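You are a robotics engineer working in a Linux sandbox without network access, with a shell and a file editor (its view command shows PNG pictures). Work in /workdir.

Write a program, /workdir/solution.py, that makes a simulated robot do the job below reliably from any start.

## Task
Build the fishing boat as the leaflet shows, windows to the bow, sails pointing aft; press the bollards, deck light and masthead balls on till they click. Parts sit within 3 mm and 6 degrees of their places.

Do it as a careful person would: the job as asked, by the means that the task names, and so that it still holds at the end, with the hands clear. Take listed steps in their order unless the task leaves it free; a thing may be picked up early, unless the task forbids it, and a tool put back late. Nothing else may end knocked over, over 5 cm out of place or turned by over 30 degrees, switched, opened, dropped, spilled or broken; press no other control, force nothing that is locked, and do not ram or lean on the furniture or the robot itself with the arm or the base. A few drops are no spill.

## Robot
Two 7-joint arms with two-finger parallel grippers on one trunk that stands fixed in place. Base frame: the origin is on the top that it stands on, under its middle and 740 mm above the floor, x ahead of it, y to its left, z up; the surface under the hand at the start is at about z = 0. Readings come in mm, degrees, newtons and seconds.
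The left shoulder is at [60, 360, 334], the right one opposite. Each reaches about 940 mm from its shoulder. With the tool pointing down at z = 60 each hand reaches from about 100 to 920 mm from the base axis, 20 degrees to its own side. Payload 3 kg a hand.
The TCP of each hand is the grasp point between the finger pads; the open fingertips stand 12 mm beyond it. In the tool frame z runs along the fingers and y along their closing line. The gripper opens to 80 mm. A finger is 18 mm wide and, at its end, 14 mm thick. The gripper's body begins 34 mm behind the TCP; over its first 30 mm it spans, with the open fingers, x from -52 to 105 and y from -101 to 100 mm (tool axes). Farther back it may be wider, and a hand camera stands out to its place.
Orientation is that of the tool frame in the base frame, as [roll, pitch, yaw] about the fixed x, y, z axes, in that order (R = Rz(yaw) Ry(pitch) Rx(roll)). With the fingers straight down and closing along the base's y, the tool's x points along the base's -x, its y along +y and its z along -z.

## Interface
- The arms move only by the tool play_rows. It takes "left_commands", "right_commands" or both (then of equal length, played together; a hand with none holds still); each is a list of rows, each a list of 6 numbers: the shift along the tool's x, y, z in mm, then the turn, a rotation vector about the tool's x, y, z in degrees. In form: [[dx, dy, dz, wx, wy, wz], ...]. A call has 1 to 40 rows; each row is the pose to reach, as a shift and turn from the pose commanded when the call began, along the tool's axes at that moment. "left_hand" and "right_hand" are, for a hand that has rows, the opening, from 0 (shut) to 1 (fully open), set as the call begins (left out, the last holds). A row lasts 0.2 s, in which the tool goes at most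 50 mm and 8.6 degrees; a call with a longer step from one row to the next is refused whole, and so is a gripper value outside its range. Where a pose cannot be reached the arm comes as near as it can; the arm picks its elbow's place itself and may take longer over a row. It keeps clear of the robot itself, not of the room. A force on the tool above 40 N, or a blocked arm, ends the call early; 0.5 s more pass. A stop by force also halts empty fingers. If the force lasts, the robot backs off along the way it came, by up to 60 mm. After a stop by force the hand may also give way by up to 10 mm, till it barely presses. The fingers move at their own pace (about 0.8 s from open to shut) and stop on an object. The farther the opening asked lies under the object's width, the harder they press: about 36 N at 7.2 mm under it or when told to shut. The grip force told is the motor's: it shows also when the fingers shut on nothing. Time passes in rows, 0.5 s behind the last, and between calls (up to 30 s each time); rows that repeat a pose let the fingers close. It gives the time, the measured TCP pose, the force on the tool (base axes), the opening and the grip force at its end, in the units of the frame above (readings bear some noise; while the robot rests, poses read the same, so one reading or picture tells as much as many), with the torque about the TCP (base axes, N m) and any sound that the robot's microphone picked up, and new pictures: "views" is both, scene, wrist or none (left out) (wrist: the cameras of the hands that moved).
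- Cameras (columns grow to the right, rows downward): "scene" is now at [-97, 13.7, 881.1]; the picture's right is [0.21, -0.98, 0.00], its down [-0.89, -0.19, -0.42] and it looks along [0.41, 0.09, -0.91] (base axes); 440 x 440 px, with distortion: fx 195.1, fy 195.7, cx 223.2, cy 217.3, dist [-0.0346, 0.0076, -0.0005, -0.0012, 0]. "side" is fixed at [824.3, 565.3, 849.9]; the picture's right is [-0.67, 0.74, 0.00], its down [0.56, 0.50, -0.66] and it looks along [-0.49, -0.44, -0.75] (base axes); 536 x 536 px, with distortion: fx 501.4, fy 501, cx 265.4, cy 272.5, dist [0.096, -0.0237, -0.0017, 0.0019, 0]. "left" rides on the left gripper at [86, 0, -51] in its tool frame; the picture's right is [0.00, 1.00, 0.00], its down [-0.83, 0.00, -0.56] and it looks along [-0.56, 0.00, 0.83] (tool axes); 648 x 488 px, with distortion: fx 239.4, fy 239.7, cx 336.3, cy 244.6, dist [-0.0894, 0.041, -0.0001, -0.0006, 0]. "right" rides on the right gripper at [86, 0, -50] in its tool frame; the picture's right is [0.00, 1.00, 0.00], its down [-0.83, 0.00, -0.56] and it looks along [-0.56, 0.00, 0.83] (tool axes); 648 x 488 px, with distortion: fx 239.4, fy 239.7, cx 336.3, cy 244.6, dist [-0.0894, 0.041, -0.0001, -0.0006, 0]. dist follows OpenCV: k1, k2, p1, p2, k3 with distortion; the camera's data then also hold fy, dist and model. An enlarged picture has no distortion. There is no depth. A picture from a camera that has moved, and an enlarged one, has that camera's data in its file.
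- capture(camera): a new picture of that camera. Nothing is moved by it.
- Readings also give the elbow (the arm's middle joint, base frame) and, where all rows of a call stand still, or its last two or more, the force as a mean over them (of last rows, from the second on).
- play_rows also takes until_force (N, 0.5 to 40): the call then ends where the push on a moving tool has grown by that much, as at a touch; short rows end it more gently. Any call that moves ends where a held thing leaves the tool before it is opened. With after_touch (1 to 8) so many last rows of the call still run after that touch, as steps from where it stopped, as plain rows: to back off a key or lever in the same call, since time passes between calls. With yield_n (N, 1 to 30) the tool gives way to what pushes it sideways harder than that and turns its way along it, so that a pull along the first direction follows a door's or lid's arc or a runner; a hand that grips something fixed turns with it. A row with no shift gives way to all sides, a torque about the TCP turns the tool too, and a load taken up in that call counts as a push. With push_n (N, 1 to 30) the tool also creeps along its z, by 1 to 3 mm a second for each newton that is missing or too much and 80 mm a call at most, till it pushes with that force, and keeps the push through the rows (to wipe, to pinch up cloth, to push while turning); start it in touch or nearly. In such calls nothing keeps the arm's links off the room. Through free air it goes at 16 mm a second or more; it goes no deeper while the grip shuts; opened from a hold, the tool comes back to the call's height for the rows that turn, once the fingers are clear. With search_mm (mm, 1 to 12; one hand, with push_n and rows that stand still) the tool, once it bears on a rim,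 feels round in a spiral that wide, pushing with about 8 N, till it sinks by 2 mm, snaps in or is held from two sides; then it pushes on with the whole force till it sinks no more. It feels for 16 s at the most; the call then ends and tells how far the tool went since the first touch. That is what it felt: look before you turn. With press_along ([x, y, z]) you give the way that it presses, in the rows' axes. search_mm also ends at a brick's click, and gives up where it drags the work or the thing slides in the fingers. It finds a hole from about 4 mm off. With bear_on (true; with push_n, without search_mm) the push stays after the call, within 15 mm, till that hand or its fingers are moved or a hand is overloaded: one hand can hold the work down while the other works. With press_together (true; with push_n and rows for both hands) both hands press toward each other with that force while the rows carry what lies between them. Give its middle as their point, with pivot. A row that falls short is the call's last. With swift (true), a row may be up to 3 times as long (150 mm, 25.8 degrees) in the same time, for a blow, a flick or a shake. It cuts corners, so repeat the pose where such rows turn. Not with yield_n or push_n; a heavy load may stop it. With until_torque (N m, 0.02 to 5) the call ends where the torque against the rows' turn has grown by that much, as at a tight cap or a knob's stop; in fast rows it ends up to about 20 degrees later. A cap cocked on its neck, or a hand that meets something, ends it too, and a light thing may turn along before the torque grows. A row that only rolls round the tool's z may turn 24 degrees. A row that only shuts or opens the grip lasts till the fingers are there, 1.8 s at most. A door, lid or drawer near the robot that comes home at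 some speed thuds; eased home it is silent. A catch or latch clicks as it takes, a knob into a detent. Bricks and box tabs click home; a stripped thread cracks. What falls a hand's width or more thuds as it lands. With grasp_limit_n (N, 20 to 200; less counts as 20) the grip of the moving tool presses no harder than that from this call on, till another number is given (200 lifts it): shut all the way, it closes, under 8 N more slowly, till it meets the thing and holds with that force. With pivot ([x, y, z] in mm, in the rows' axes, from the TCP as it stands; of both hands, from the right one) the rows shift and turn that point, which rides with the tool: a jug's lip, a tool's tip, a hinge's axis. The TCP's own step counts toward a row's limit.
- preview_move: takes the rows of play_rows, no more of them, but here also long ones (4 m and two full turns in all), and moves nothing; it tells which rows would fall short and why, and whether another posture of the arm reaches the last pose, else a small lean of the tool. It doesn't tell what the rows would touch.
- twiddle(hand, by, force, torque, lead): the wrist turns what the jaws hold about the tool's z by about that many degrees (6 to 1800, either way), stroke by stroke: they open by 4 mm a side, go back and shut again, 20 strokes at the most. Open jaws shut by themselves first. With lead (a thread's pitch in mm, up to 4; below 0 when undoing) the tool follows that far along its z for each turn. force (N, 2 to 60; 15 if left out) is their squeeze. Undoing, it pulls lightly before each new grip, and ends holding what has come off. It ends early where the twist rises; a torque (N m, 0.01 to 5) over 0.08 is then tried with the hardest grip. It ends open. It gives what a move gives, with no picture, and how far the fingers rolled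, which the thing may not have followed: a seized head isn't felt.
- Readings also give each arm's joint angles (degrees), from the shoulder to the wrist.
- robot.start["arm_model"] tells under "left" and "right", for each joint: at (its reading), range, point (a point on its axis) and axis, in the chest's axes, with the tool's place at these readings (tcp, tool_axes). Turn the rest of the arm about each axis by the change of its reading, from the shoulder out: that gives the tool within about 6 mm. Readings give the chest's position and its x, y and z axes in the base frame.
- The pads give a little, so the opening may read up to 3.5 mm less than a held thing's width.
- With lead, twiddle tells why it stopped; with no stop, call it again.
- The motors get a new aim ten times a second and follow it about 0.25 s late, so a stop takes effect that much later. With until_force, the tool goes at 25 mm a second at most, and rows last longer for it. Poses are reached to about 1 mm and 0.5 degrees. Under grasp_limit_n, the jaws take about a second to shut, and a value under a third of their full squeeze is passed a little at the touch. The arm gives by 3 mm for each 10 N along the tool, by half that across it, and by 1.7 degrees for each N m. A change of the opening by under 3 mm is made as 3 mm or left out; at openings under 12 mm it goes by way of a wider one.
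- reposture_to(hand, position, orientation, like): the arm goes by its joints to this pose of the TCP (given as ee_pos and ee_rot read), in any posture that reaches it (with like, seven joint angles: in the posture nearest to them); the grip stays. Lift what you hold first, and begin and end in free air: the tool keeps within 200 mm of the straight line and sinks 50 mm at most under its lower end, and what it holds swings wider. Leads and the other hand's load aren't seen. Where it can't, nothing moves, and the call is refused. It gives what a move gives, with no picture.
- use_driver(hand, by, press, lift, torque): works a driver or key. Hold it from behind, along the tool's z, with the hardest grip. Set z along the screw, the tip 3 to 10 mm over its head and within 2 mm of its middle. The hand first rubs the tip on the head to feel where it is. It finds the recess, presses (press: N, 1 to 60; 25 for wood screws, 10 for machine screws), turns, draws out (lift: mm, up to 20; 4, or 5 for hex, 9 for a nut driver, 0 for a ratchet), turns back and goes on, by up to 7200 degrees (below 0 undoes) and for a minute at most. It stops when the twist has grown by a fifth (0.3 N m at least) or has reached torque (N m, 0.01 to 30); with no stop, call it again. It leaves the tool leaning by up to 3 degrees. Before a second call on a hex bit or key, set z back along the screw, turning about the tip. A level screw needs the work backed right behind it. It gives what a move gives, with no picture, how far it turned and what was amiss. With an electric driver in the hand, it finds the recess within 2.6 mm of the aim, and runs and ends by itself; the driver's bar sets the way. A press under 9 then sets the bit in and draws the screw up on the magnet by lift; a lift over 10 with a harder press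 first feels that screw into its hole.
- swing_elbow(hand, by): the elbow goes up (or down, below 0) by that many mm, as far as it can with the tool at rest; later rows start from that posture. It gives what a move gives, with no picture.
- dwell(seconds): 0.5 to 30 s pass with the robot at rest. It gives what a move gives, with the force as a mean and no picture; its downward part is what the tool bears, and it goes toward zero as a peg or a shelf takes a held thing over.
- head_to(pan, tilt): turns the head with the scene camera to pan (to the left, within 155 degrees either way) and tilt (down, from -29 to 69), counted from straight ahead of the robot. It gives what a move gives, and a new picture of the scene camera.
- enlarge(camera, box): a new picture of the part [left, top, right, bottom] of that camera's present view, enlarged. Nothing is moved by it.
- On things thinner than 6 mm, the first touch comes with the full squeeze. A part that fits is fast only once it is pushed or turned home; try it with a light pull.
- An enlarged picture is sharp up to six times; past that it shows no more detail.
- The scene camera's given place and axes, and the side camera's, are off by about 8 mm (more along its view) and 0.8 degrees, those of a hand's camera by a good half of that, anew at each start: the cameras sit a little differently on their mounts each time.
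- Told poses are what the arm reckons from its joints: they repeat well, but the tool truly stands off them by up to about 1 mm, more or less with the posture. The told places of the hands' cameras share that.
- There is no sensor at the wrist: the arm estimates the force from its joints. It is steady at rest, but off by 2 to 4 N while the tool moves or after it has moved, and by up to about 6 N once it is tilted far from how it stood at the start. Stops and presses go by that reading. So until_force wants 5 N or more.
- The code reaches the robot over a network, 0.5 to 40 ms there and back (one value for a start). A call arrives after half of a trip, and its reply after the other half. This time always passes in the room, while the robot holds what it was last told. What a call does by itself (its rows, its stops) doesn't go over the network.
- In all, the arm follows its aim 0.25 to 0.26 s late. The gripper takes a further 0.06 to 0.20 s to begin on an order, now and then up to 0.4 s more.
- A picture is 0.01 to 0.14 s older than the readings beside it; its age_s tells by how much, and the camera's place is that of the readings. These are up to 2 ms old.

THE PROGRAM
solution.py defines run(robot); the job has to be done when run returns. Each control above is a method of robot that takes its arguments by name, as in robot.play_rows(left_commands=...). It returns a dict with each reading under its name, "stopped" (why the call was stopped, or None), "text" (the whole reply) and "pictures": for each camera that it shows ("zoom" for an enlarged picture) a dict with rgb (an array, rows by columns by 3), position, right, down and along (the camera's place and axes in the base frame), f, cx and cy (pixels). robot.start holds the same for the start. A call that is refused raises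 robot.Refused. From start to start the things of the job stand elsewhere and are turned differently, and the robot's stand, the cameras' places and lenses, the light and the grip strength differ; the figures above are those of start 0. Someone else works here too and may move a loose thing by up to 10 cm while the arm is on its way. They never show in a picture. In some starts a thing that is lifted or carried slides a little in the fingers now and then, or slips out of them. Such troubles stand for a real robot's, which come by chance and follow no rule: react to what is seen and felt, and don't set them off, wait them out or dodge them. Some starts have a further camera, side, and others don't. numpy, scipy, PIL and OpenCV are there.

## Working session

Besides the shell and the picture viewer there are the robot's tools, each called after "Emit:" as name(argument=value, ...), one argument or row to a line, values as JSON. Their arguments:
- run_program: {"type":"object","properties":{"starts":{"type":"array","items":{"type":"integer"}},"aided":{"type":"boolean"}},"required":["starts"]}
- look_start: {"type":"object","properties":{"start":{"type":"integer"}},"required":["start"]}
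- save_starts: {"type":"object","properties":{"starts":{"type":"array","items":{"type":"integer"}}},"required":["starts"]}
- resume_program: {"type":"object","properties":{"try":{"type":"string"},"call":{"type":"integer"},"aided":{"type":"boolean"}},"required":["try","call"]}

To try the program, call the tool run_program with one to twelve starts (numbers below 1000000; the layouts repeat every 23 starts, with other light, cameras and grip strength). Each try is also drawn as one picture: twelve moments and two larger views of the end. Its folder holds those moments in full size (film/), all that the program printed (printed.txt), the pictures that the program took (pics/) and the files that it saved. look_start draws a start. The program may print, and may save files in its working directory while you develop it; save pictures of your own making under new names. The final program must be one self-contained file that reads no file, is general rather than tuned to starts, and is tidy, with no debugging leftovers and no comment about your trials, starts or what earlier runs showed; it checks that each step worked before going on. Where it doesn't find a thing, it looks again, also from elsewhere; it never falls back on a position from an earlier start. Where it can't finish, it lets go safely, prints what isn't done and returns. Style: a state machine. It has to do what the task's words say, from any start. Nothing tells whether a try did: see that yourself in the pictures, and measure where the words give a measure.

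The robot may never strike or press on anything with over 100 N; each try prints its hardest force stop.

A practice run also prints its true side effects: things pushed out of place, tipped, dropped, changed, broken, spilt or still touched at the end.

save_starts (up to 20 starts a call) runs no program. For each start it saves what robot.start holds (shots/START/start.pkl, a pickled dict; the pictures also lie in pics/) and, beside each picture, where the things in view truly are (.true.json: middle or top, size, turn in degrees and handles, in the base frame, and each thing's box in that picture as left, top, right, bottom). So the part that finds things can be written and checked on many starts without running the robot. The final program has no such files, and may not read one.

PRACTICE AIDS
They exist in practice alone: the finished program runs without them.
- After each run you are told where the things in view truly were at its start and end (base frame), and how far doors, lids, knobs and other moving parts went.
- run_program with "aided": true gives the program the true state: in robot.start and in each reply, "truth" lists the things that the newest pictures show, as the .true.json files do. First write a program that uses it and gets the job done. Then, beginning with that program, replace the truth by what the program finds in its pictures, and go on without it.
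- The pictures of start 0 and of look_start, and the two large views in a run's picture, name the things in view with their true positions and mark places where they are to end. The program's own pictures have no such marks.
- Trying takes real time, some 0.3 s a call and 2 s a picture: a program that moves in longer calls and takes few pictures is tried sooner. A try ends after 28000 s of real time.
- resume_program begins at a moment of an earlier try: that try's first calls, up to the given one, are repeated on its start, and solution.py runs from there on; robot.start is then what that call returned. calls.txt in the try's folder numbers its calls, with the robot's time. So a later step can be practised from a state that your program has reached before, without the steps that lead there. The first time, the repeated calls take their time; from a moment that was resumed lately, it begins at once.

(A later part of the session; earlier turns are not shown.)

```bash
cd /workdir && export OMP_NUM_THREADS=1 OPENBLAS_NUM_THREADS=1; (python3 dev/p2.py 13_0 10_2 10_3 10_4 10_6 10_7 10_8 > /tmp/a.txt 2>&1 &  python3 dev/p2.py 13_9 10_10 10_11 11_13 11_16 11_19 > /tmp/b.txt 2>&1; wait); cat /tmp/a.txt /tmp/b.txt | cut -c1-170
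```

```text
13_0 teal fish load ASIDE teal fish load left cost 8.6 (pick 7.0 place 0.6) w32/44 grip [ -0.  -13.3  24. ] tilt 0 slant 0/0 10.0s 1 2 2 0.2s
13_0 deckhouse      left cost 20.3 (pick 9.9 place 8.0) w54/66 grip [32.  0. 29.] tilt 0 slant 0/0 6.9s 1 3 4 2.0s
13_0 fore masthead  right cost 12.2 (pick 11.1 place 1.1) w15/27 grip [ 2.6  0.  15.4] tilt 40 slant 40/40 0.5s 1 NOROUTE NOROUTE 6.1s
13_0 total 55s
10_2 mast collar    ASIDE mast collar left cost 16.9 (pick 15.6 place 1.3) w19/37 grip [-0.4  0.  21.1] tilt 6 slant 15/6 1.8s 1 NOROUTE NOROUTE 3.4s
10_2 white sail     left cost 20.7 (pick 13.8 place 6.2) w16/28 grip [ 1.9  0.  69.5] tilt 28 slant 28/28 2.0s 1 2 3 0.8s
10_2 total 33s
10_3 deckhouse      ASIDE deckhouse right cost 16.8 (pick 15.9 place 0.9) w54/77 grip [44.7  0.  24.1] tilt 42 slant 44/42 5.2s 1 2 2 0.1s
10_3 deck light     NONE 1.1s 
10_3 green side lam NONE 0.8s 
10_3 white sail     right cost 21.5 (pick 15.4 place 6.1) w16/28 grip [ 3.1  0.  74.6] tilt 50 slant 50/50 1.1s 1 1 1 0.1s
10_3 total 36s
10_4 wheelhouse     left cost 16.0 (pick 10.5 place 2.5) w46/58 grip [16.  0. 32.] tilt 0 slant 0/0 5.8s 1 NOROUTE NOROUTE 4.5s
10_4 deck light     NONE 0.7s 
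10_4 total 46s
10_6 cabin roof     right cost 17.4 (pick 16.4 place 1.0) w46/58 grip [ 0.  26.6 15.4] tilt 40 slant 40/40 0.9s 1 NOROUTE NOROUTE 5.6s
10_6 deck light     ASIDE deck light left cost 21.8 (pick 9.0 place 12.0) w16/28 grip [7.4 0.  9. ] tilt 120 slant 30/30 3.5s 1 1 1 0.1s
10_6 fore masthead  right cost 16.2 (pick 14.9 place 0.8) w15/27 grip [ 2.6 -0.  15.4] tilt 40 slant 40/40 0.2s 1 NOROUTE NOROUTE 6.5s
10_6 total 46s
10_7 deck light     ASIDE fore masthead ball left cost 2.3 (pick 1.8 place 0.5) w15/27 grip [ 0.  -0.  13.6] tilt 0 slant 0/0 1.6s 1 2 1 0.1s
10_7 deck light     NONE 0.7s 
10_7 orange sail    left cost 25.8 (pick 18.0 place 7.7) w16/28 grip [-3.1  0.  78.6] tilt 50 slant 50/50 0.5s 1 2 4 4.1s
10_7 total 30s
10_8 starboard boll ASIDE port bollard right cost 7.6 (pick 7.1 place 0.5) w15/27 grip [ 0.4  0.  15. ] tilt 6 slant 6/6 1.6s 1 2 3 0.4s
10_8 teal fish load ASIDE teal fish load right cost 8.6 (pick 7.5 place 1.1) w32/44 grip [ 0.  13.8 24. ] tilt 6 slant 6/6 5.7s 1 3 2 0.3s
10_8 wheelhouse     right cost 23.0 (pick 16.4 place 6.6) w46/58 grip [19.1  0.  30.6] tilt 50 slant 50/50 7.6s 1 2 4 1.0s
10_8 mast collar    NONE 1.3s 
10_8 total 54s
13_9 mast collar    NONE 1.3s 
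13_9 total 39s
10_10 cabin roof     ASIDE cabin roof left cost 21.2 (pick 17.4 place 3.8) w46/58 grip [  0.  -17.3  15.3] tilt 24 slant 24/24 2.3s 1 2 NOROUTE 1.6s
10_10 green side lam NONE 0.9s 
10_10 total 29s
10_11 orange sail    right cost 27.8 (pick 16.2 place 8.8) w16/28 grip [ 3.1 -0.  84.6] tilt 50 slant 50/50 1.7s 1 1 2 0.1s
10_11 white sail     left cost 21.8 (pick 10.6 place 9.7) w16/28 grip [ 1.  -0.  69.9] tilt 15 slant 15/15 0.9s 1 1 1 0.1s
10_11 aft masthead b ASIDE fore masthead ball right cost 16.1 (pick 12.3 place 1.6) w15/27 grip [-1.2  0.  15. ] tilt 18 slant 18/18 0.8s 1 3 3 0.4s
10_11 total 28s
11_13 aft masthead b left cost 21.9 (pick 19.4 place 1.2) w15/27 grip [ 2.6 -0.  15.4] tilt 40 slant 40/40 0.2s 1 NOROUTE 2 3.5s
11_13 total 31s
11_16 deck light     NONE 0.7s 
11_16 mast collar    ASIDE mast collar left cost 6.8 (pick 6.1 place 0.8) w19/31 grip [ 0.4  0.  18. ] tilt 6 slant 6/6 1.8s 1 3 NOROUTE 1.1s
11_16 total 26s
11_19 deckhouse      ASIDE deckhouse right cost 9.3 (pick 8.6 place 0.8) w54/77 grip [-10.9  -0.   26. ] tilt 6 slant 15/6 2.9s 1 4 2 0.8s
11_19 deck light     ASIDE deck light left cost 20.4 (pick 7.9 place 11.7) w16/28 grip [ 6.2  0.  10.6] tilt 96 slant 6/6 2.3s 1 1 2 0.1s
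11_19 total 24s
```

```bash
cd /workdir && cat > dev/p3.py <<'E'
import sys; A=sys.argv[1:]; sys.argv=['x']; exec(open('/workdir/dev/p2.py').read().split("VERB=0")[0].replace("A=sys.argv[1:]; ",""))
def setup(n,name):
    b=load(n); W=b.world
    while name not in b.step.name: W.parts[b.step].put(W.hull.pose@frame(b.step.seat),W.hull); b.todo.pop(0)
    return b
def topview(W,part,label,tool=None,R=260,S=1):
    c=part.pose[:2,3]; im=np.full((2*R*S,2*R*S,3),255,np.uint8)
    px=lambda p:np.round(np.c_[R-(p[:,1]-c[1]),R-(p[:,0]-c[0])]*S).astype(np.int32)
    sol=[(carry(t.pose,r.reshape(-1,3)),t) for t in W.things([W.head]) for r in t.shape.solids]
    for P,t in sorted(sol,key=lambda s:s[0][:,2].max()):
        g=int(max(0,230-P[:,2].max())); cv2.fillConvexPoly(im,cv2.convexHull(px(P)),(0,0,255) if t is part else (g,g,g) if t not in W.clutter else (255,200,150))
    for x,y,r,top in W.columns: cv2.circle(im,tuple(px(np.array([[x,y]]))[0].tolist()),(r+26)*S,(255,0,0),1)
    T=W.table; cv2.polylines(im,[px(np.array([[T[0,0],T[0,1]],[T[1,0],T[0,1]],[T[1,0],T[1,1]],[T[0,0],T[1,1]]]))],True,(0,160,0),1)
    if tool is not None:
        arm=W.arms[0]
        for p,r in zip(px(arm.hand_centres(tool[None],30.)[0]),arm.hand['radius']): cv2.circle(im,tuple(p.tolist()),int(r*S),(0,140,255),1)
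    cv2.putText(im,label,(5,18),0,.55,(200,0,0),1); cv2.rectangle(im,(0,0),im.shape[1::-1],(0,0,0),2)
    return im
def why(b,label):
    W=b.world; P=b.planner; part=W.parts[b.step]
    _print(label,pp(part.pose),'table',W.table.ravel())
    best=None
    for arm in W.arms[1:]:
        out=[]
        for tilt in span(174,6):
            f=np.array([p for side in range(int(part.kind.period)//90 or 1) for p in side_picks(arm,part,side,tilt,True)],PICK)
            if not len(f): continue
            r=np.concatenate([W.room(arm.hand_centres(s['tool'],s['opening']),arm.hand,(),8) for s in np.array_split(f,1+len(f)//1000)])
            ok=np.isfinite(P.hand_costs(arm,f['tool'],APPROACH,f['opening']))
            out.append(f'{tilt:.0f}:{r.max():.0f}/{(r>=0).sum()}/{ok.sum()}')
            if best is None or r.max()>best[0]: best=r.max(),f['tool'][r.argmax()]
        _print('  ',' '.join(out))
    return topview(W,part,label,best[1])
if __name__=='__main__':
    ims=[why(setup(*a.split(':')),a) for a in A]
    while len(ims)%4 and len(ims)>4: ims.append(0*ims[0])
    cv2.imwrite('/workdir/v/a.png',np.vstack([np.hstack(ims[i:i+4]) for i in range(0,len(ims),4)]))
E
python3 dev/p3.py "10_3:deck light" "10_3:green" "10_4:deck light" "10_7:deck light" 10_8:collar 13_9:collar 10_10:green "11_16:deck light" 2>&1 | cut -c1-260
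```

```text
10_3:deck light (80.93 53.35 8.00 | yaw -98.1 lean 90.0) table [ -77.4 -594.5  772.6  605.5]
   -114:-0/0/0 -108:-7/0/0 -102:-11/0/0 -96:-12/0/0 -90:-13/0/0 -84:-17/0/0 -78:-28/0/0 -72:-41/0/0 -66:-51/0/0 -60:-58/0/0 -54:-58/0/0 -48:-56/0/0 -42:-56/0/0 66:-52/0/0 72:-50/0/0 78:-38/0/0 84:-27/0/0 90:-14/0/0 96:-13/0/0 102:-15/0/0 108:-21/0/0 114:-21/0/
10_3:green (177.64 401.89 0.00 | yaw 0.0 lean 0.0) table [ -77.4 -594.5  772.6  605.5]
   -24:-6/0/0 -18:-10/0/0 -12:-14/0/0 -6:-19/0/0 0:-27/0/0 6:-32/0/0 12:-26/0/0 18:-23/0/0 24:-21/0/0 30:-9/0/0 36:-11/0/0 42:-15/0/0 48:-16/0/0 54:-20/0/0
10_4:deck light (175.61 -379.22 8.00 | yaw -153.9 lean 90.0) table [-113.  -598.6  737.   599.4]
   -114:-14/0/0 -108:-19/0/0 -102:-24/0/0 -96:-28/0/0 -90:-32/0/0 -84:-42/0/0 -78:-53/0/0 -72:-64/0/0 -66:-71/0/0 -60:-75/0/0 -54:-77/0/0 -48:-77/0/0 -42:-74/0/0 66:-71/0/0 72:-64/0/0 78:-58/0/0 84:-54/0/0 90:-47/0/0 96:-47/0/0 102:-45/0/0 108:-42/0/0 114:-37/
10_7:deck light (410.48 -23.69 8.00 | yaw -126.7 lean 90.0) table [-117.2 -604.9  758.8  595.1]
   -114:-17/0/0 -108:-15/0/0 -102:-13/0/0 -96:-12/0/0 -90:-12/0/0 -84:-12/0/0 -78:-13/0/0 -72:-15/0/0 -66:-17/0/0 -60:-20/0/0 -54:-20/0/0 -48:-18/0/0 -42:-22/0/0 66:-17/0/0 72:-15/0/0 78:-13/0/0 84:-12/0/0 90:-12/0/0 96:-12/0/0 102:-13/0/0 108:-15/0/0 114:-17/
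10_8:collar (77.15 488.23 0.00 | yaw -0.0 lean 0.0) table [-108. -612.  742.  588.]
   -30:-8/0/0 -24:-9/0/0 -18:-8/0/0 -12:-9/0/0 -6:-9/0/0 0:-16/0/0 6:-21/0/0 12:-22/0/0 18:-18/0/0 24:-18/0/0 30:-20/0/0 36:-21/0/0 42:-22/0/0 48:-21/0/0 54:-22/0/0
13_9:collar (171.51 357.25 -0.00 | yaw -0.0 lean 0.0) table [ -82.8 -498.9  759.2  699.1]
   -30:-11/0/0 -24:-14/0/0 -18:-18/0/0 -12:-23/0/0 -6:-25/0/0 0:-30/0/0 6:-30/0/0 12:-29/0/0 18:-25/0/0 24:-23/0/0 30:-21/0/0 36:-16/0/0 42:-11/0/0 48:-5/0/0 54:-7/0/0
10_10:green (338.91 114.30 -0.00 | yaw -0.0 lean 0.0) table [-108.2 -595.1  757.8  604.9]
   -24:-9/0/0 -18:-5/0/0 -12:-1/0/0 -6:-2/0/0 0:-2/0/0 6:-5/0/0 12:-6/0/0 18:-5/0/0 24:-8/0/0 30:-5/0/0 36:-11/0/0 42:-13/0/0 48:-9/0/0 54:-8/0/0
11_16:deck light (175.86 -475.47 8.00 | yaw 23.0 lean 90.0) table [-101.3 -598.   756.7  597. ]
   -114:-48/0/0 -108:-44/0/0 -102:-39/0/0 -96:-33/0/0 -90:-27/0/0 -84:-24/0/0 -78:-21/0/0 -72:-15/0/0 -66:-13/0/0 -60:-9/0/0 -54:-8/0/0 -48:-4/0/0 -42:-1/0/0 66:-13/0/0 72:-15/0/0 78:-21/0/0 84:-24/0/0 90:-27/0/0 96:-33/0/0 102:-39/0/0 108:-44/0/0 114:-48/0/0 
```

View /workdir/v/a.png

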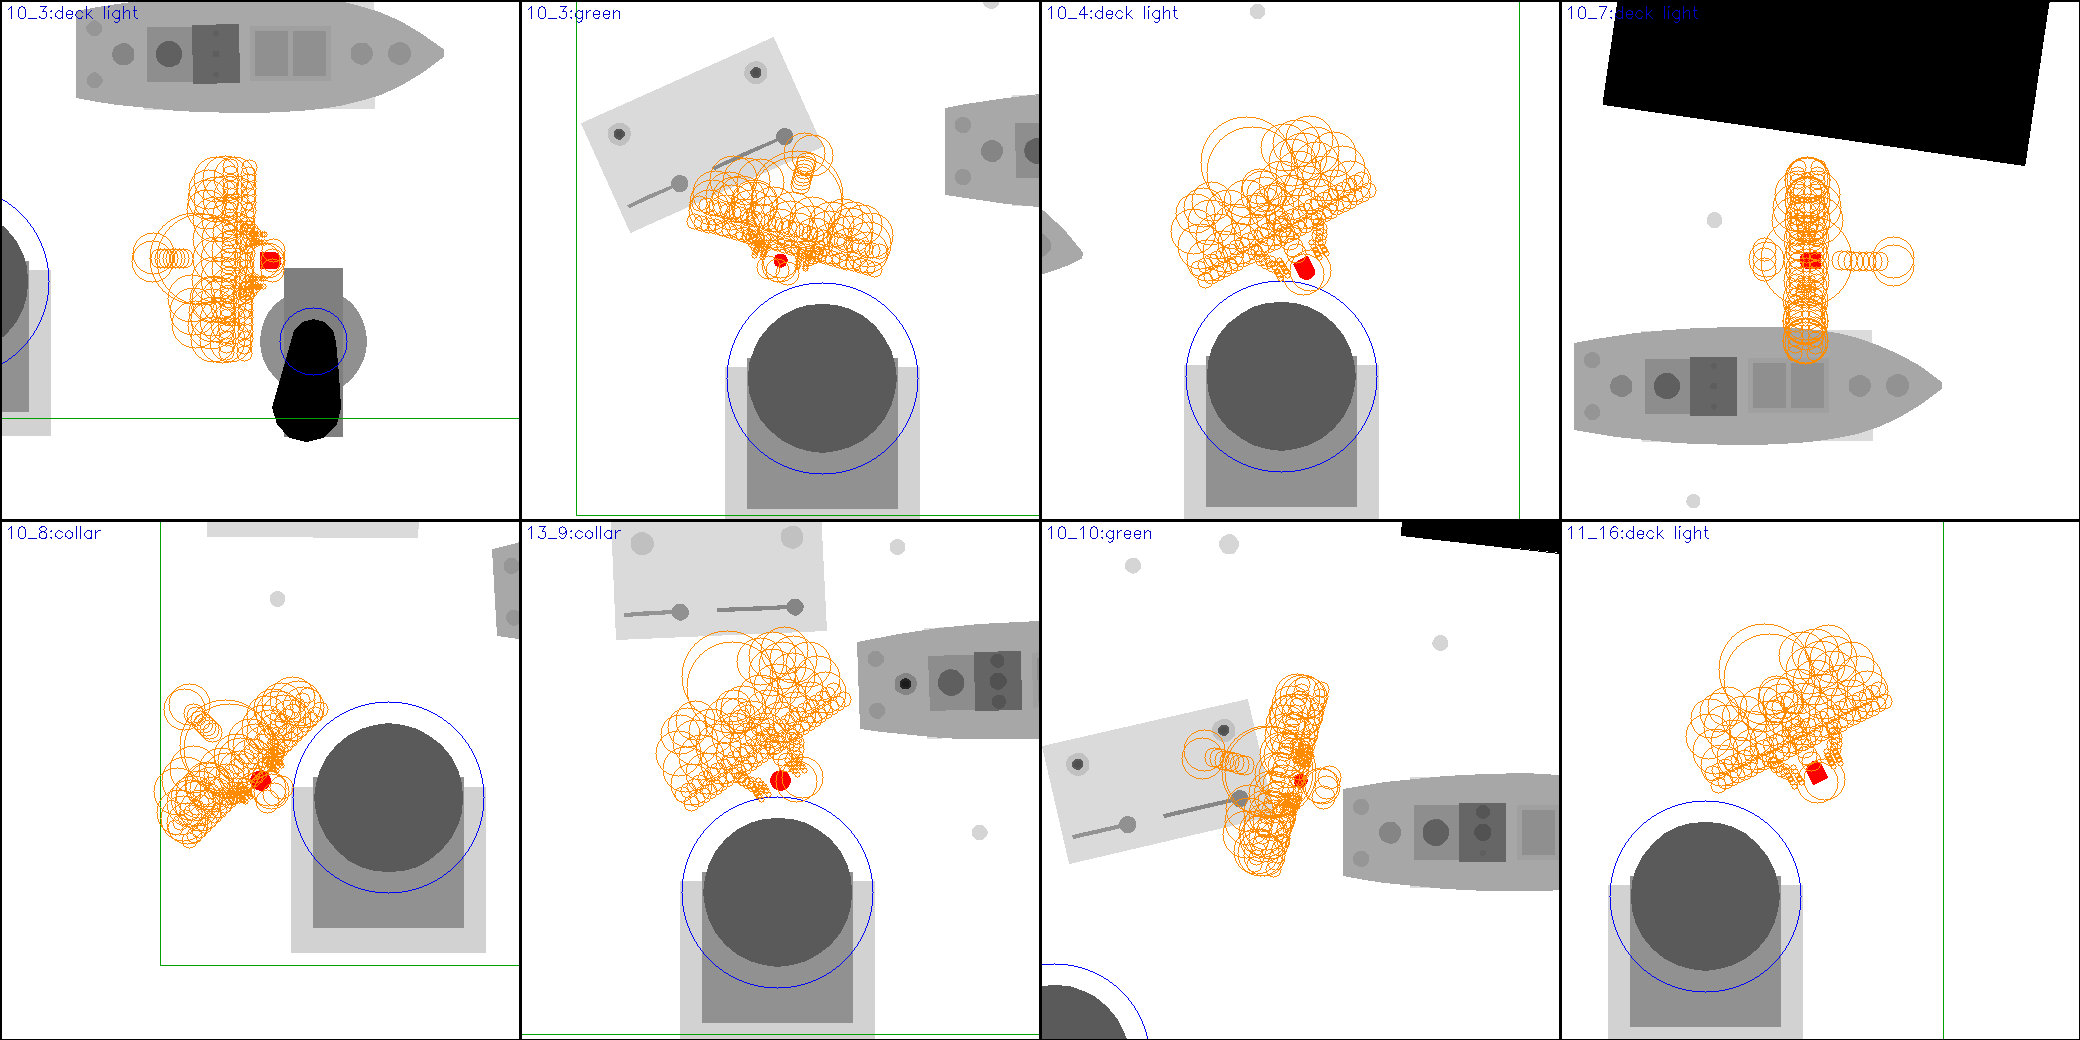

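```bash
cd /workdir && python3 - <<'E'
import sys; sys.path.insert(0,'dev'); from ed import *
p='d_kit.py'
sub(p,'''    @functools.cached_property
    def rests(self):''','''    @functools.cached_property
    def sides(self):
        """Where the pads can bear: (axes with y across the part, width, length along x, range of heights)."""
        (width, length), height = (*self.widths, 0)[:2], self.shape.high[2]
        sides = [(np.eye(4), width, length, self.grippable), (frame(yaw=90), length, width, self.grippable),
                 (frame(height / 2 * UP, rotation=spin([90, 0, 0])), height, 0, (-2.5, 2.5))]
        return [side for side in sides if 0 < side[1] < 65]

    @functools.cached_property
    def rests(self):''')
p='a_geometry.py'
sub(p,'''def shifted(pose, by):''','''def nudges(sixes):
    """The poses made of rows of a shift and a rotation vector."""
    poses = np.tile(np.eye(4), (len(sixes), 1, 1))
    poses[:, :3, 3], poses[:, :3, :3] = sixes[:, :3], spin(sixes[:, 3:])
    return poses


def six_of(pose):
    """A pose as a shift and a rotation vector."""
    return np.r_[pose[:3, 3], spin_of(pose)]


def shifted(pose, by):''')
p='g_plan.py'
between(p,'TILTS = ','@dataclass\nclass Reach','''TILTS = (0, 15, -15, 28, -28, 40, -40, 50, -50, 62, -62, 75, 90)
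# A way to take a part: the tool's pose in the base frame, in the part's axes, and there once the fingers have shut.
PICK = np.dtype([("cost", float), ("tool", float, (4, 4)), ("stance", float, (4, 4)), ("grip", float, (4, 4)),
                 ("width", float), ("opening", float)])


''')
between(p,'@dataclass\nclass Transfer','def likenesses','''@dataclass
class Transfer:
    """How to take a part from where it is to a target."""

    part: Thing
    targets: Targets
    cost: float
    hold: np.void           # a PICK
    pick: Reach
    place: Reach
    idle: np.ndarray        # the other arm's posture meanwhile


''')
between(p,'def pad_overlaps','class Planner','''def pad_overlaps(grips, length, heights):
    """Along how many mm of a side's height the pads bear; the grips are in that side's axes."""
    reach, overlaps = max(length / 2 - 2, 0), []
    for inwards in (-3, 0, 3) if length else (0,):
        along = np.clip(grips[:, 0, 3:] + inwards, -reach, reach)
        points = np.stack(np.broadcast_arrays(along, 0, np.arange(*heights, 0.5)), -1) - grips[:, None, :3, 3]
        x, _, z = np.moveaxis(points @ grips[:, :3, :3], -1, 0)
        overlaps.append(0.5 * np.sum((np.abs(x) < 8) & (z > -4.5) & (z < 10.5), 1))
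    return np.max(overlaps, 0)


def level_sides(part):
    """The sides across which the fingers can close level: (the part's like pose, side, the tool's yaw)."""
    found = {}
    for turn, side, flip in itertools.product(likenesses(part.kind), part.kind.sides, (0, 180)):
        x, y, z = (part.pose @ turn @ side[0])[:3, 1]
        yaw = math.degrees(math.atan2(-x, y)) + flip
        if abs(z) < 0.1:
            found.setdefault(round(yaw / 5) % 72, (part.pose @ turn, side, yaw))
    return list(found.values())


def rough_options(random, count, length, heights):
    """Random rows of (tilt, height, offset, roll, skew, shift): the fingers will push the part into line."""
    options = random.uniform((-36, heights[0] - 5, -length / 2 - 8, -16, -35, -28),
                             (66, heights[1] + 8, length / 2 + 8, 16, 35, 28), (count, 6))
    options[:, 3:] *= random.random((count, 3)) < (0.3, 0.6, 0.6)
    options[options[:, 3] != 0, 5] = 0
    return options


def picks(arm, kind, like, side, yaw, options):
    """The picks, out of the options, that hold a part by that side and keep the hand off what it rests on."""
    axes, width, length, heights = side
    tilt, height, offset, roll, skew, shift = options.T
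    none = np.zeros(len(options))
    aims = nudges(np.c_[carry(like @ axes, np.c_[offset, none, height]), none, none, none + yaw])
    leaning = frame(rotation=FINGERS_DOWN) @ nudges(np.outer(tilt, np.eye(6)[4])) @ inverse(PAD_MIDDLE)
    askew = nudges(np.outer(skew, np.eye(6)[5])) @ nudges(np.c_[none, shift, none, roll, none, none])
    found = np.zeros(len(options), PICK)
    found["width"] = width
    found["opening"] = width + PICK_PLAY + 2 * np.abs(shift) + np.hypot(roll, skew) * (0.15 + width / 200)
    bottoms = arm.hand_centres(aims @ askew @ leaning, found["opening"])[..., 2] - arm.hand["radius"] - arm.hand["room"]
    aims = raised(aims, np.maximum(carry(like, kind.shape.corners)[:, 2].min() + 0.6 - bottoms.min(1), 0))
    found["tool"] = aims @ askew @ leaning
    found["stance"], found["grip"] = inverse(like) @ found["tool"], inverse(like) @ aims @ leaning
    higher_pad = raised(aims, width / 2 * np.abs(np.radians(roll))) @ leaning
    overlap = pad_overlaps(inverse(like @ axes) @ higher_pad, length, heights)
    found["cost"] = (np.abs(tilt) / 7 + np.abs(height - np.clip(kind.holds[0], *heights)) / 7 + 0.3 * (axes[1, 1] < 0.5)
                     + np.abs(offset) / (3 + length / 6) + np.maximum(9 - overlap, 0) / 1.5
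                     + np.hypot(roll, skew) / 6 + np.abs(shift) / 6)
    return found[(overlap >= 4.5) & (found["opening"] < 84)]


''')
between(p,'    def free_picks','    def transfer','''    def roomy(self, arm, found):
        """Those of the picks that the hand has room for, the cheapest first."""
        found["opening"] = np.minimum(found["opening"], 80)
        found["cost"] += self.hand_costs(arm, found["tool"], APPROACH, found["opening"])
        return found[np.argsort(found["cost"])[:np.isfinite(found["cost"]).sum()]]

    def square_picks(self, part):
        """The picks that hold a part squarely, as (arm, picks with one grip)."""
        groups = []
        for arm in self.world.arms:
            found = self.roomy(arm, np.concatenate([
                picks(arm, part.kind, like, side, yaw, grid(TILTS, part.kind.holds, span(0.3 * side[2], 8), [0], [0], [0]))
                for like, side, yaw in level_sides(part)] or [np.zeros(0, PICK)]))
            grips = np.unique(found["grip"].round(1) + 0.0, axis=0, return_inverse=True)[1].ravel()
            groups += [(arm, found[grips == k]) for k in np.unique(grips)]
        return groups

    def rough_picks(self, part):
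        """Picks that are good enough to set a part aside, as (arm, some picks)."""
        random, sides, groups = np.random.default_rng(0), level_sides(part), []
        for arm in self.world.arms:
            found = np.zeros(0, PICK)
            for _ in range(20 if sides else 0):
                found = np.concatenate([found, self.roomy(arm, np.concatenate([
                    picks(arm, part.kind, like, side, yaw, rough_options(random, 12000 // len(sides), *side[2:]))
                    for like, side, yaw in sides]))])
                if len(found) > 600:
                    break
            found = found[np.argsort(found["cost"])]
            found = found[np.sort(np.unique(np.round(7 * found["tool"][:, :3, :3]) + 0.0, axis=0, return_index=True)[1])]
            groups += [(arm, found[k:k + 30]) for k in range(0, len(found), 30)]
        return groups

''')
sub(p,'groups = self.free_picks(part, False) if groups is None else groups','groups = sorted(self.square_picks(part) if groups is None else groups, key=lambda group: group[1]["cost"][0])')
sub(p,'''                grip, width, opening = (group[pick.index][name] for name in ("grip", "width", "opening"))
                place = self.placing(arm, part, grip, width, targets, idle, pick.posture, spare - pick.cost)''','''                hold = group[pick.index].copy()
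                place = self.placing(arm, part, hold, targets, idle, pick.posture, spare - pick.cost)''')
sub(p,'place.cost, grip, width, opening, pick, place, idle)','place.cost, hold, pick, place, idle)')
between(p,'    def place_costs','    def roomy','''    def placing(self, arm, part, hold, targets, idle=None, near=None, limit=np.inf):
        """The best reach that puts the held part on one of the targets."""
        poses = targets.poses @ hold["grip"]
        costs = np.where((slant(poses) > 95) | (np.abs(poses[:, 2, 1]) > 0.3), np.inf, targets.costs)
        some = costs < limit
        costs[some] += self.hand_costs(arm, poses[some], targets.heights[some], hold["width"] + RELEASE_PLAY, [part])
        return self.reach(arm, poses, costs, targets.heights, [part], idle, near, limit)

''')
s=open('src/g_plan.py').read().replace('self.free_picks(part, True)','self.rough_picks(part)'); open('src/g_plan.py','w').write(s)
s=open('dev/tail.py').read()
s=s.replace("g=r.grip; return","g=r.hold['grip']; return").replace("w{r.width:.0f}/{r.opening:.0f} grip {g[:3,3]}","w{r.hold[\"width\"]:.0f}/{r.hold[\"opening\"]:.0f} grip {g[:3,3]}{(six_of(inverse(g)@r.hold[\"stance\"]).round().astype(int).tolist()) if r.targets.aside else \"\"}")
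open('dev/tail.py','w').write(s)
s=open('dev/p2.py').read()
s=s.replace("T.opening","T.hold['opening']").replace("T.grip","T.hold['grip']").replace("T.width","T.hold['width']")
open('dev/p2.py','w').write(s)
E
cat > dev/p4.py <<'E'
import sys; A=sys.argv[1:]; sys.argv=['x']; exec(open('/workdir/dev/p3.py').read().split("def why")[0].replace("A=sys.argv[1:]; ",""))
for a in A:
    b=setup(*a.split(':')); b.cramped=[]; part=b.world.parts[b.step]; t0=time.time()
    g=b.planner.rough_picks(part); n={arm.name:sum(len(x) for a2,x in g if a2 is arm) for arm in b.world.arms}; t1=time.time()
    T=b.planner.transfer(part,b.planner.seats(b.step)) or b.planner.transfer(part,b.planner.free_spots(part,b.scout.cells),g); t2=time.time()
    _print(a,n,'%.0fs %.0fs'%(t1-t0,t2-t1),tr(T).replace(kname(part.kind),'').split(' z ')[0],T and routes(b,T),flush=True)
E
export OMP_NUM_THREADS=1 OPENBLAS_NUM_THREADS=1
(python3 dev/p4.py "10_3:deck light" "10_3:green" "10_4:deck light" "10_7:deck light"  > /tmp/a.txt 2>&1 & python3 dev/p4.py 10_8:collar 13_9:collar 10_10:green "11_16:deck light" > /tmp/b.txt 2>&1; wait); cat /tmp/a.txt /tmp/b.txt | cut -c1-290
```

```text
(no output)
```

```bash
cd /workdir && sed -i 's/^import sys; A=sys.argv\[1:\]; sys.argv=\[.x.\]; exec(open(.\/workdir\/dev\/p3.py.).read().split("def why")\[0\].replace("A=sys.argv\[1:\]; ",""))/import sys; AA=sys.argv[1:]; exec(open("\/workdir\/dev\/p3.py").read().split("def why")[0]); A=AA/' dev/p4.py && head -2 dev/p4.py && export OMP_NUM_THREADS=1 OPENBLAS_NUM_THREADS=1
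(python3 dev/p4.py "10_3:deck light" "10_3:green" "10_4:deck light" "10_7:deck light"  > /tmp/a.txt 2>&1 & python3 dev/p4.py 10_8:collar 13_9:collar 10_10:green "11_16:deck light" > /tmp/b.txt 2>&1; wait); cat /tmp/a.txt /tmp/b.txt | cut -c1-290
```

```text
import sys; AA=sys.argv[1:]; exec(open("/workdir/dev/p3.py").read().split("def why")[0]); A=AA
for a in A:
10_3:deck light {'right': 108, 'left': 116} 5s 1s ASIDE  right cost 29.2 (pick 14.2 place 13.6) w16/80 grip [-7.1 -0.   2.8][0, 26, 0, 0, 0, 0] tilt 111 slant 21/21 q [   3.   73.   81.  133.  -69.   88. -138.] -> [  23.    3.   -3.  156.   -5.   41. -186.] 1 3 4
10_3:green {'right': 0, 'left': 0} 7s 0s NONE None
10_4:deck light {'right': 0, 'left': 1} 6s 0s ASIDE  left cost 46.5 (pick 31.4 place 15.2) w16/80 grip [-9.7 -0.  -1. ][5, -26, 6, -13, 0, 10] tilt 143 slant 53/53 q [52. 76. 40. 50. 14. 70. 73.] -> [43. 45.  8. 93. 52. 66. 47.] 1 2 1
10_7:deck light {'right': 259, 'left': 277} 1s 1s ASIDE  left cost 16.5 (pick 4.8 place 11.7) w20/32 grip [-5.9 -3.7 10. ][0, 0, 0, 0, 0, 0] tilt 90 slant 3/3 q [  43.   20.    4.  133.    2.   30. -137.] -> [  65.   47.   -1.   85.    1.   52. -177.] 1 1 1
10_8:collar {'right': 0, 'left': 0} 7s 1s NONE None
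13_9:collar {'right': 0, 'left': 0} 9s 0s NONE None
10_10:green {'right': 49, 'left': 47} 9s 0s ASIDE  left cost 9.5 (pick 9.1 place 0.3) w13/55 grip [ 0.4 -0.  14.1][0, 15, 0, 0, 0, 0] tilt 5 slant 5/5 q [ 14.   5.  25. 161.   8.  12. -58.] -> [ 28.  19.   3. 137.   4.  20. -33.] 1 1 3
11_16:deck light {'right': 296, 'left': 285} 0s 1s ASIDE  right cost 24.5 (pick 12.0 place 12.5) w20/32 grip [-7.3 -4.9 10. ][0, 0, 0, 0, 0, 0] tilt 90 slant 40/40 q [-47.  -5.  -3. 170.  10.  55.   4.] -> [  2.  12.   3. 145.   3.  63.   3.] 1 1 1
```

```bash
cd /workdir && cat > dev/p5.py <<'E'
import sys; AA=sys.argv[1:]; exec(open("/workdir/dev/p3.py").read().split("def why")[0]); A=AA
src=open('/workdir/src/g_plan.py').read(); s=src[src.index('def picks('):src.index('class Planner')].replace('return found[(overlap >= 4.5) & (found["opening"] < 84)]','return found,overlap').replace('def picks','def picks2'); exec(s)
ims=[]
for a in A:
    b=setup(*a.split(':')); W=b.world; part=W.parts[b.step]; arm=W.arms[1]; rnd=np.random.default_rng(0); res=[]
    if a.startswith('10_8'): W.table[1,1]=700
    for like,side,yaw in level_sides(part):
        o=rough_options(rnd,600,*side[2:])
        for it in range(10):
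            f,ov=picks2(arm,part.kind,like,side,yaw,o)
            C=arm.hand_centres(f['tool'],np.minimum(f['opening'],80))
            W.unknown=-20; r=W.room(C,arm.hand,(),6); W.unknown=0
            sc=r-3*np.maximum(4.5-ov,0)-np.maximum(f['opening']-84,0)
            k=np.argsort(-sc)[:20]; best=(sc[k[0]],yaw,o[k[0]].copy(),ov[k[0]],f['tool'][k[0]],C[k[0]])
            o=np.r_[o[k],np.repeat(o[k],12,0)+rnd.normal(0,1,(240,6))*[4,1.5,1.5,3,4,3]*0.85**it]; o[:,3]=np.clip(o[:,3],-16,16)*(np.abs(o[:,5])<3); 
        res.append(best)
    res.sort(key=lambda r:-r[0])
    for r in res[:5:2]:
        W.unknown=-20; each=np.array([W.room(r[5][None,[i]],arm.hand[[i]],(),6)[0] for i in range(len(arm.hand))]); W.unknown=0
        _print(a,'%.1f yaw %.0f'%r[:2],r[2],'ov',r[3],[(arm.hand['at'][i].round().astype(int).tolist(),round(each[i],1)) for i in np.argsort(each)[:3]])
    ims.append(topview(W,part,a,res[0][4]))
cv2.imwrite('/workdir/v/a.png',np.hstack(ims))
E
python3 dev/p5.py "10_3:green" 13_9:collar 10_8:collar "10_4:deck light" | sed 's/np.float64//g'
```

```text
10_3:green -2.3 yaw 150 [-21.4  -2.2  -7.7   0.    9.8  -6.5] ov 4.5 [([87, -4, -55], (-2.3)), ([-42, 10, -50], (-2.2)), ([-10, 86, -42], (-2.0))]
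10_3:green -2.7 yaw 135 [-22.1   7.5  -6.8   0.   25.   -8.3] ov 4.5 [([87, -4, -55], (-2.7)), ([-10, 86, -42], (-2.6)), ([-42, 10, -50], (-2.5))]
10_3:green -3.1 yaw 330 [33.   4.1 -4.8 -0.   4.2 17.2] ov 4.5 [([10, -93, -42], (-3.1)), ([0, 82, -55], (-3.0)), ([-12, 40, -127], (-2.9))]
13_9:collar 3.2 yaw 150 [-28.    4.1  -8.4   0.   -2.5 -26.1] ov 4.5 [([-6, 3, 9], (3.2)), ([-42, 10, -50], (3.2)), ([-10, 86, -42], (3.7))]
13_9:collar 1.7 yaw 180 [-27.9   6.    7.9  -0.  -31.7 -22.3] ov 4.5 [([-42, 10, -50], (1.7)), ([-6, 11, 9], (2.6)), ([-10, 86, -42], (2.9))]
13_9:collar 0.6 yaw 330 [44.3 10.4 -8.1 -0.  -8.9 25.1] ov 4.5 [([87, -4, -55], (0.6)), ([6, -11, 9], (0.7)), ([0, -60, -98], (0.9))]
10_8:collar 6.0 yaw -0 [ 48.3   2.3   0.2 -10.3  44.8   2.8] ov 5.0 [([0, 0, -145], (6.0)), ([0, 0, -130], (6.0)), ([0, -50, -122], (6.0))]
10_8:collar 6.0 yaw 15 [49.3 -5.4  4.4  0.  22.   9.3] ov 8.0 [([0, 0, -145], (6.0)), ([0, 0, -130], (6.0)), ([0, -50, -122], (6.0))]
10_8:collar 6.0 yaw 30 [54.6  4.2 -2.8 -0.  26.5 20.4] ov 6.0 [([0, 0, -145], (6.0)), ([0, 0, -130], (6.0)), ([0, -50, -122], (6.0))]
10_4:deck light 3.7 yaw 29 [ 52.3   1.1  -2.4  -0.  -15.9 -26. ] ov 4.5 [([6, 11, 9], (3.7)), ([87, 4, -55], (4.0)), ([6, 3, 9], (5.5))]
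10_4:deck light -7.5 yaw 119 [-54.2  -9.4   2.    0.   39.9   3.6] ov 0.0 [([0, 0, -145], (6.0)), ([0, 0, -130], (6.0)), ([0, -50, -122], (6.0))]
```

```bash
cd /workdir && python3 - <<'E'
import sys; sys.path.insert(0,'dev'); from ed import *
p='e_arm.py'
sub(p,'''    (6, (0, 0, -145), (0, 0, -130), 46, 6, 34), (6, (0, 50, -122), (0, 70, -118), 20, 4, 34),
    (6, (-12, -40, -127), (-9, -66, -123), 24, 6, 34), (6, (12, -40, -127), (9, -66, -123), 24, 6, 34),
''','''    (6, (0, 0, -145), (0, 0, -130), 46, 6, 34),
    *((6, (12 * x, 45 * y, -127), (9 * x, 66 * y, -123), 24, 4, 34) for x in (1, -1) for y in (1, -1)),
''')
sub(p,'''

def finger_shape():''','''SPHERES = np.array(
    [(link, centre, radius, room, berth, 0) for link, a, b, radius, room, berth in ARM_RODS
     for centre in np.linspace(a, b, 1 + math.ceil(math.dist(a, b) / (0.9 * radius)))]
    + [(TOOL, (x, jaw * y, z), radius, 1, 25, jaw) for jaw in (1, -1) for x, y, z, radius in FINGER_SPHERES], SPHERE)
HAND = SPHERES[SPHERES["link"] == TOOL]


def hand_centres(poses, openings):
    """Where the hand's spheres are (n, spheres, 3) at the tool poses."""
    at = np.tile(HAND["at"], (len(poses), 1, 1))
    at[..., 1] += np.multiply.outer(openings, HAND["jaw"]) / 2
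    return at @ poses[:, :3, :3].transpose(0, 2, 1) + poses[:, None, :3, 3]


def finger_shape():''')
between(p,'        self.spheres = np.array(','    def opened','''        self.spheres = SPHERES.copy()
        self.spheres["at"][SPHERES["link"] < TOOL, 1] *= self.side
        self.bulk = self.spheres[SPHERES["radius"] > 15]

''')
between(p,'    def hand_centres(self','    def centres(','')
p='g_plan.py'
sub(p,'''PICK_PLAY, RELEASE_PLAY''','''LEEWAY = 2.5            # how much of its margin it gives up where there is no other way
PICK_PLAY, RELEASE_PLAY''')
sub(p,'''                 ("width", float), ("opening", float)])''','''                 ("width", float), ("opening", float), ("sound", bool)])''')
between(p,'def rough_options','class Planner','''def picks(kind, like, side, yaw, options):
    """The picks by one side of a part, raised where the hand would meet what the part rests on.

    options: rows of (tilt, height, offset, roll, skew, shift). With the last three, the fingers push the part into
    line as they shut.
    """
    axes, width, length, heights = side
    tilt, height, offset, roll, skew, shift = options.T
    none = np.zeros(len(options))
    aims = nudges(np.c_[carry(like @ axes, np.c_[offset, none, height]), none, none, none + yaw])
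    leaning = frame(rotation=FINGERS_DOWN) @ nudges(np.outer(tilt, np.eye(6)[4])) @ inverse(PAD_MIDDLE)
    askew = nudges(np.outer(skew, np.eye(6)[5])) @ nudges(np.c_[none, shift, none, roll, none, none])
    opening = width + PICK_PLAY + 2 * np.abs(shift) + np.hypot(roll, skew) * (0.15 + width / 200)
    found = np.zeros(len(options), PICK)
    found["width"], found["opening"] = width, np.minimum(opening, 80)
    bottoms = hand_centres(aims @ askew @ leaning, found["opening"])[..., 2] - HAND["radius"] - HAND["room"]
    aims = raised(aims, np.maximum(carry(like, kind.shape.corners)[:, 2].min() + 0.6 - bottoms.min(1), 0))
    found["tool"] = aims @ askew @ leaning
    found["stance"], found["grip"] = inverse(like) @ found["tool"], inverse(like) @ aims @ leaning
    higher_pad = raised(aims, (width / 2 + np.abs(shift)) * np.abs(np.radians(roll))) @ leaning
    overlap = pad_overlaps(inverse(like @ axes) @ higher_pad, length, heights)
    flaw = np.maximum(4.5 - overlap, 0) + np.maximum(opening - 84, 0)
    found["sound"] = flaw == 0
    found["cost"] = (np.abs(tilt) / 7 + np.abs(height - np.clip(kind.holds[0], *heights)) / 7 + 0.3 * (axes[1, 1] < 0.5)
                     + np.abs(offset) / (3 + length / 6) + np.maximum(9 - overlap, 0) / 1.5 + 10 * flaw
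                     + np.hypot(roll, skew) / 6 + np.abs(shift) / 6)
    return found


def crowding(room, enough=HAND_ROOM):
    """What a lack of room costs."""
    return 0.4 * (enough - room) + 4 * np.maximum(-room, 0)


''')
between(p,'    def hand_costs','    def reach(','''    def hand_room(self, poses, heights, openings, skip=(), enough=HAND_ROOM):
        """The least room that a hand has as it comes down to each tool pose; it may end right over something."""
        heights, openings = (np.broadcast_to(value, len(poses)) for value in (heights, openings))
        room = np.full(len(poses), enough)
        for share in np.linspace(0, 1, 1 + math.ceil(heights.max(initial=0) / 15)):
            alive = np.flatnonzero(room > -LEEWAY)
            centres = hand_centres(raised(poses[alive], share * heights[alive]), openings[alive])
            found = self.world.room(centres, HAND, skip, enough)
            room[alive] = np.where((found < 0) | (share > 0) | (heights[alive] == 0), np.minimum(room[alive], found), enough)
        return room

    def hand_costs(self, poses, heights, openings, skip=(), enough=HAND_ROOM):
        """For each tool pose, what the hand's lack of room costs; infinite if it can't come down to it."""
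        room = self.hand_room(poses, heights, openings, skip, enough)
        return np.where(room >= 0, crowding(room, enough), np.inf)

''')
s=open('src/g_plan.py').read().replace('self.hand_costs(arm, ','self.hand_costs(').replace('some[room >= 0], at[room >= 0], room[room >= 0]','some[room > -LEEWAY], at[room > -LEEWAY], room[room > -LEEWAY]').replace('arm.bulk, skip, idle), -1))','arm.bulk, skip, idle), -99))')
open('src/g_plan.py','w').write(s)
sub(p,'''            total = np.where((room >= 0) & self.world.untried(arm, at, 20), cost[some] + 0.15 * (TRAVEL_ROOM - room), np.inf)
''','''            total = np.where((room > -LEEWAY) & self.world.untried(arm, at, 20),
                             cost[some] + 0.4 * crowding(room, TRAVEL_ROOM), np.inf)
''')
between(p,'    def roomy','    def transfer','''    def square_picks(self, part):
        """The picks that hold a part squarely, in groups of one grip."""
        found = np.concatenate([
            picks(part.kind, like, side, yaw, grid(TILTS, part.kind.holds, span(0.3 * side[2], 8), [0], [0], [0]))
            for like, side, yaw in level_sides(part)] or [np.zeros(0, PICK)])
        found = found[found["sound"]]
        found["cost"] += self.hand_costs(found["tool"], APPROACH, found["opening"])
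        found = found[np.isfinite(found["cost"])]
        grips = np.unique(found["grip"].round(1) + 0.0, axis=0, return_inverse=True)[1].ravel()
        return [found[grips == k] for k in np.unique(grips)]

    def rough_picks(self, part):
        """Picks that are good enough to set a part aside, in groups; they are bred from random ones."""
        random, found = np.random.default_rng(0), [np.zeros(0, PICK)]
        sides = level_sides(part)
        for like, side, yaw in sides:
            length, (low, high) = side[2:]
            bounds = np.array([(-36, low - 5, -length / 2 - 9, -16, -35, -28), (66, high + 8, length / 2 + 9, 16, 35, 28)])
            parents = max(12, 200 // len(sides))
            options = random.uniform(*bounds, (30 * parents, 6))
            options[:, 3:] *= random.random((len(options), 3)) < 0.5
            for scatter in 0.08 * 0.8 ** np.arange(7):
                tried = picks(part.kind, like, side, yaw, options)
                room = self.hand_room(tried["tool"], APPROACH, tried["opening"])
                tried["cost"] += crowding(room)
                found.append(tried[tried["sound"] & (room > -LEEWAY)])
                options = np.repeat(options[np.argsort(tried["cost"])[:parents]], 10, 0)
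                change = random.normal(0, scatter, options.shape) * (random.random(options.shape) < 0.5)
                options = np.clip(options + change * np.ptp(bounds, axis=0), *bounds)
        found = np.concatenate(found)
        found = found[np.argsort(found["cost"])]
        found = found[np.sort(np.unique(np.round(7 * found["tool"][:, :3, :3]) + 0.0, axis=0, return_index=True)[1])]
        return [found[k:k + 30] for k in range(0, len(found), 30)]

''')
sub(p,'key=lambda group: group[1]["cost"][0])','key=lambda group: group["cost"].min())')
sub(p,'for choice, (arm, group) in itertools.product(range(4), groups):','for choice, group, arm in itertools.product(range(4), groups, self.world.arms):')
sub(p,'spare < group["cost"][0] + 2','spare < group["cost"].min() + 2')
sub('f_world.py','return room.min(1)','return room.min(1, initial=enough)')
s=open('dev/p3.py').read().replace("arm.hand_centres","hand_centres").replace("arm.hand[","HAND["); open('dev/p3.py','w').write(s)
s=open('dev/p4.py').read().replace("n={arm.name:sum(len(x) for a2,x in g if a2 is arm) for arm in b.world.arms}","n=sum(map(len,g))").replace("    T=b.planner.transfer(part,b.p","    if a.startswith('10_8'): b.world.table[1,1]=700; g=b.planner.rough_picks(part)\n    T=b.planner.transfer(part,b.p"); open('dev/p4.py','w').write(s)
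E
export OMP_NUM_THREADS=1 OPENBLAS_NUM_THREADS=1
(python3 dev/p4.py "10_3:deck light" "10_3:green" "10_4:deck light" "10_7:deck light" 10_2:collar > /tmp/a.txt 2>&1 & python3 dev/p4.py 10_8:collar 13_9:collar 10_10:green "11_16:deck light" 10_10:roof > /tmp/b.txt 2>&1; wait); cat /tmp/a.txt /tmp/b.txt | cut -c1-290
```

```text
10_3:deck light 227 3s 3s ASIDE  right cost 30.4 (pick 15.2 place 13.8) w16/78 grip [-8.1 -0.   6.9][-3, 24, 1, 4, 0, 7] tilt 112 slant 22/22 q [   2.   67.   79.  135.  -62.   80. -134.] -> [  23.    3.   -4.  156.   -5.   42. -186.] 1 2 3
10_3:green 0 2s 0s NONE None
10_4:deck light 41 1s 1s ASIDE  left cost 38.2 (pick 23.3 place 14.8) w16/63 grip [-7.9 -0.  -2.6][1, -17, 1, -6, 0, 3] tilt 140 slant 50/50 q [63. 60. 12. 68. 47. 61. 66.] -> [40. 60. 17. 66. 24. 88. 45.] 1 2 1
10_7:deck light 476 2s 2s ASIDE  left cost 16.4 (pick 4.7 place 11.7) w20/34 grip [-5.6 -2.9 10. ][0, 1, 0, 0, 0, 0] tilt 90 slant 0/0 q [  45.   20.    1.  134.   -1.   26. -133.] -> [  65.   45.   -1.   89.    1.   46. -117.] 1 1 1
10_2:collar 455 3s 2s ASIDE  left cost 17.1 (pick 14.8 place 1.4) w19/60 grip [-0.9 -0.  16.4][-1, 14, 0, 2, 0, 6] tilt 10 slant 10/10 q [  70.   14.  -65.  161. -160.  -23.  114.] -> [52. 40.  1. 94. -2. 55. -5.] 1 NOROUTE NOROUTE
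10_8:collar 0 1s 4s left cost 23.4 (pick 16.5 place 5.7) w19/31 grip [ 3.1  0.  15. ] tilt 50 slant 50/50 q [ 43.  48. -78. 170.  40.  71. -49.] -> [ 56.  21.   4. 104.   1. 104.   3.] 1 2 4
13_9:collar 26 2s 1s ASIDE  left cost 37.5 (pick 32.2 place 4.5) w19/64 grip [ 9.2  0.  16.5][-1, -15, -1, 4, 0, -3] tilt 52 slant 52/52 q [ 85.  39. -83. 168.  51.  84. -25.] -> [ 68.  59.   2.  65. -39.  94. -39.] 1 2 3
10_10:green 186 3s 0s ASIDE  right cost 9.5 (pick 8.7 place 0.3) w13/43 grip [ 0.4  0.  14.5][0, -9, 0, 0, 0, -1] tilt 9 slant 9/9 q [  56.   26.    5.  121.   -7.   43. -190.] -> [  41.   37.    4.  101.   -0.   51. -165.] 1 2 3
11_16:deck light 530 1s 3s ASIDE  right cost 25.5 (pick 12.6 place 12.9) w20/34 grip [-7.3 -5.  10. ][0, -1, 0, 0, 0, 0] tilt 90 slant 42/42 q [-47.  -3.  -3. 169.  10.  56.   4.] -> [  2.  13.   3. 143.   3.  65.   3.] 1 1 1
10_10:roof 198 2s 1s left cost 19.8 (pick 15.4 place 2.0) w46/58 grip [ 0.  25.  14.8] tilt 15 slant 15/15 q [ 34.  38.  50. 126. -72.  29.  62.] -> [ 68.  -0.  -1. 145. -27.  32.  89.] 1 NOROUTE 2
```

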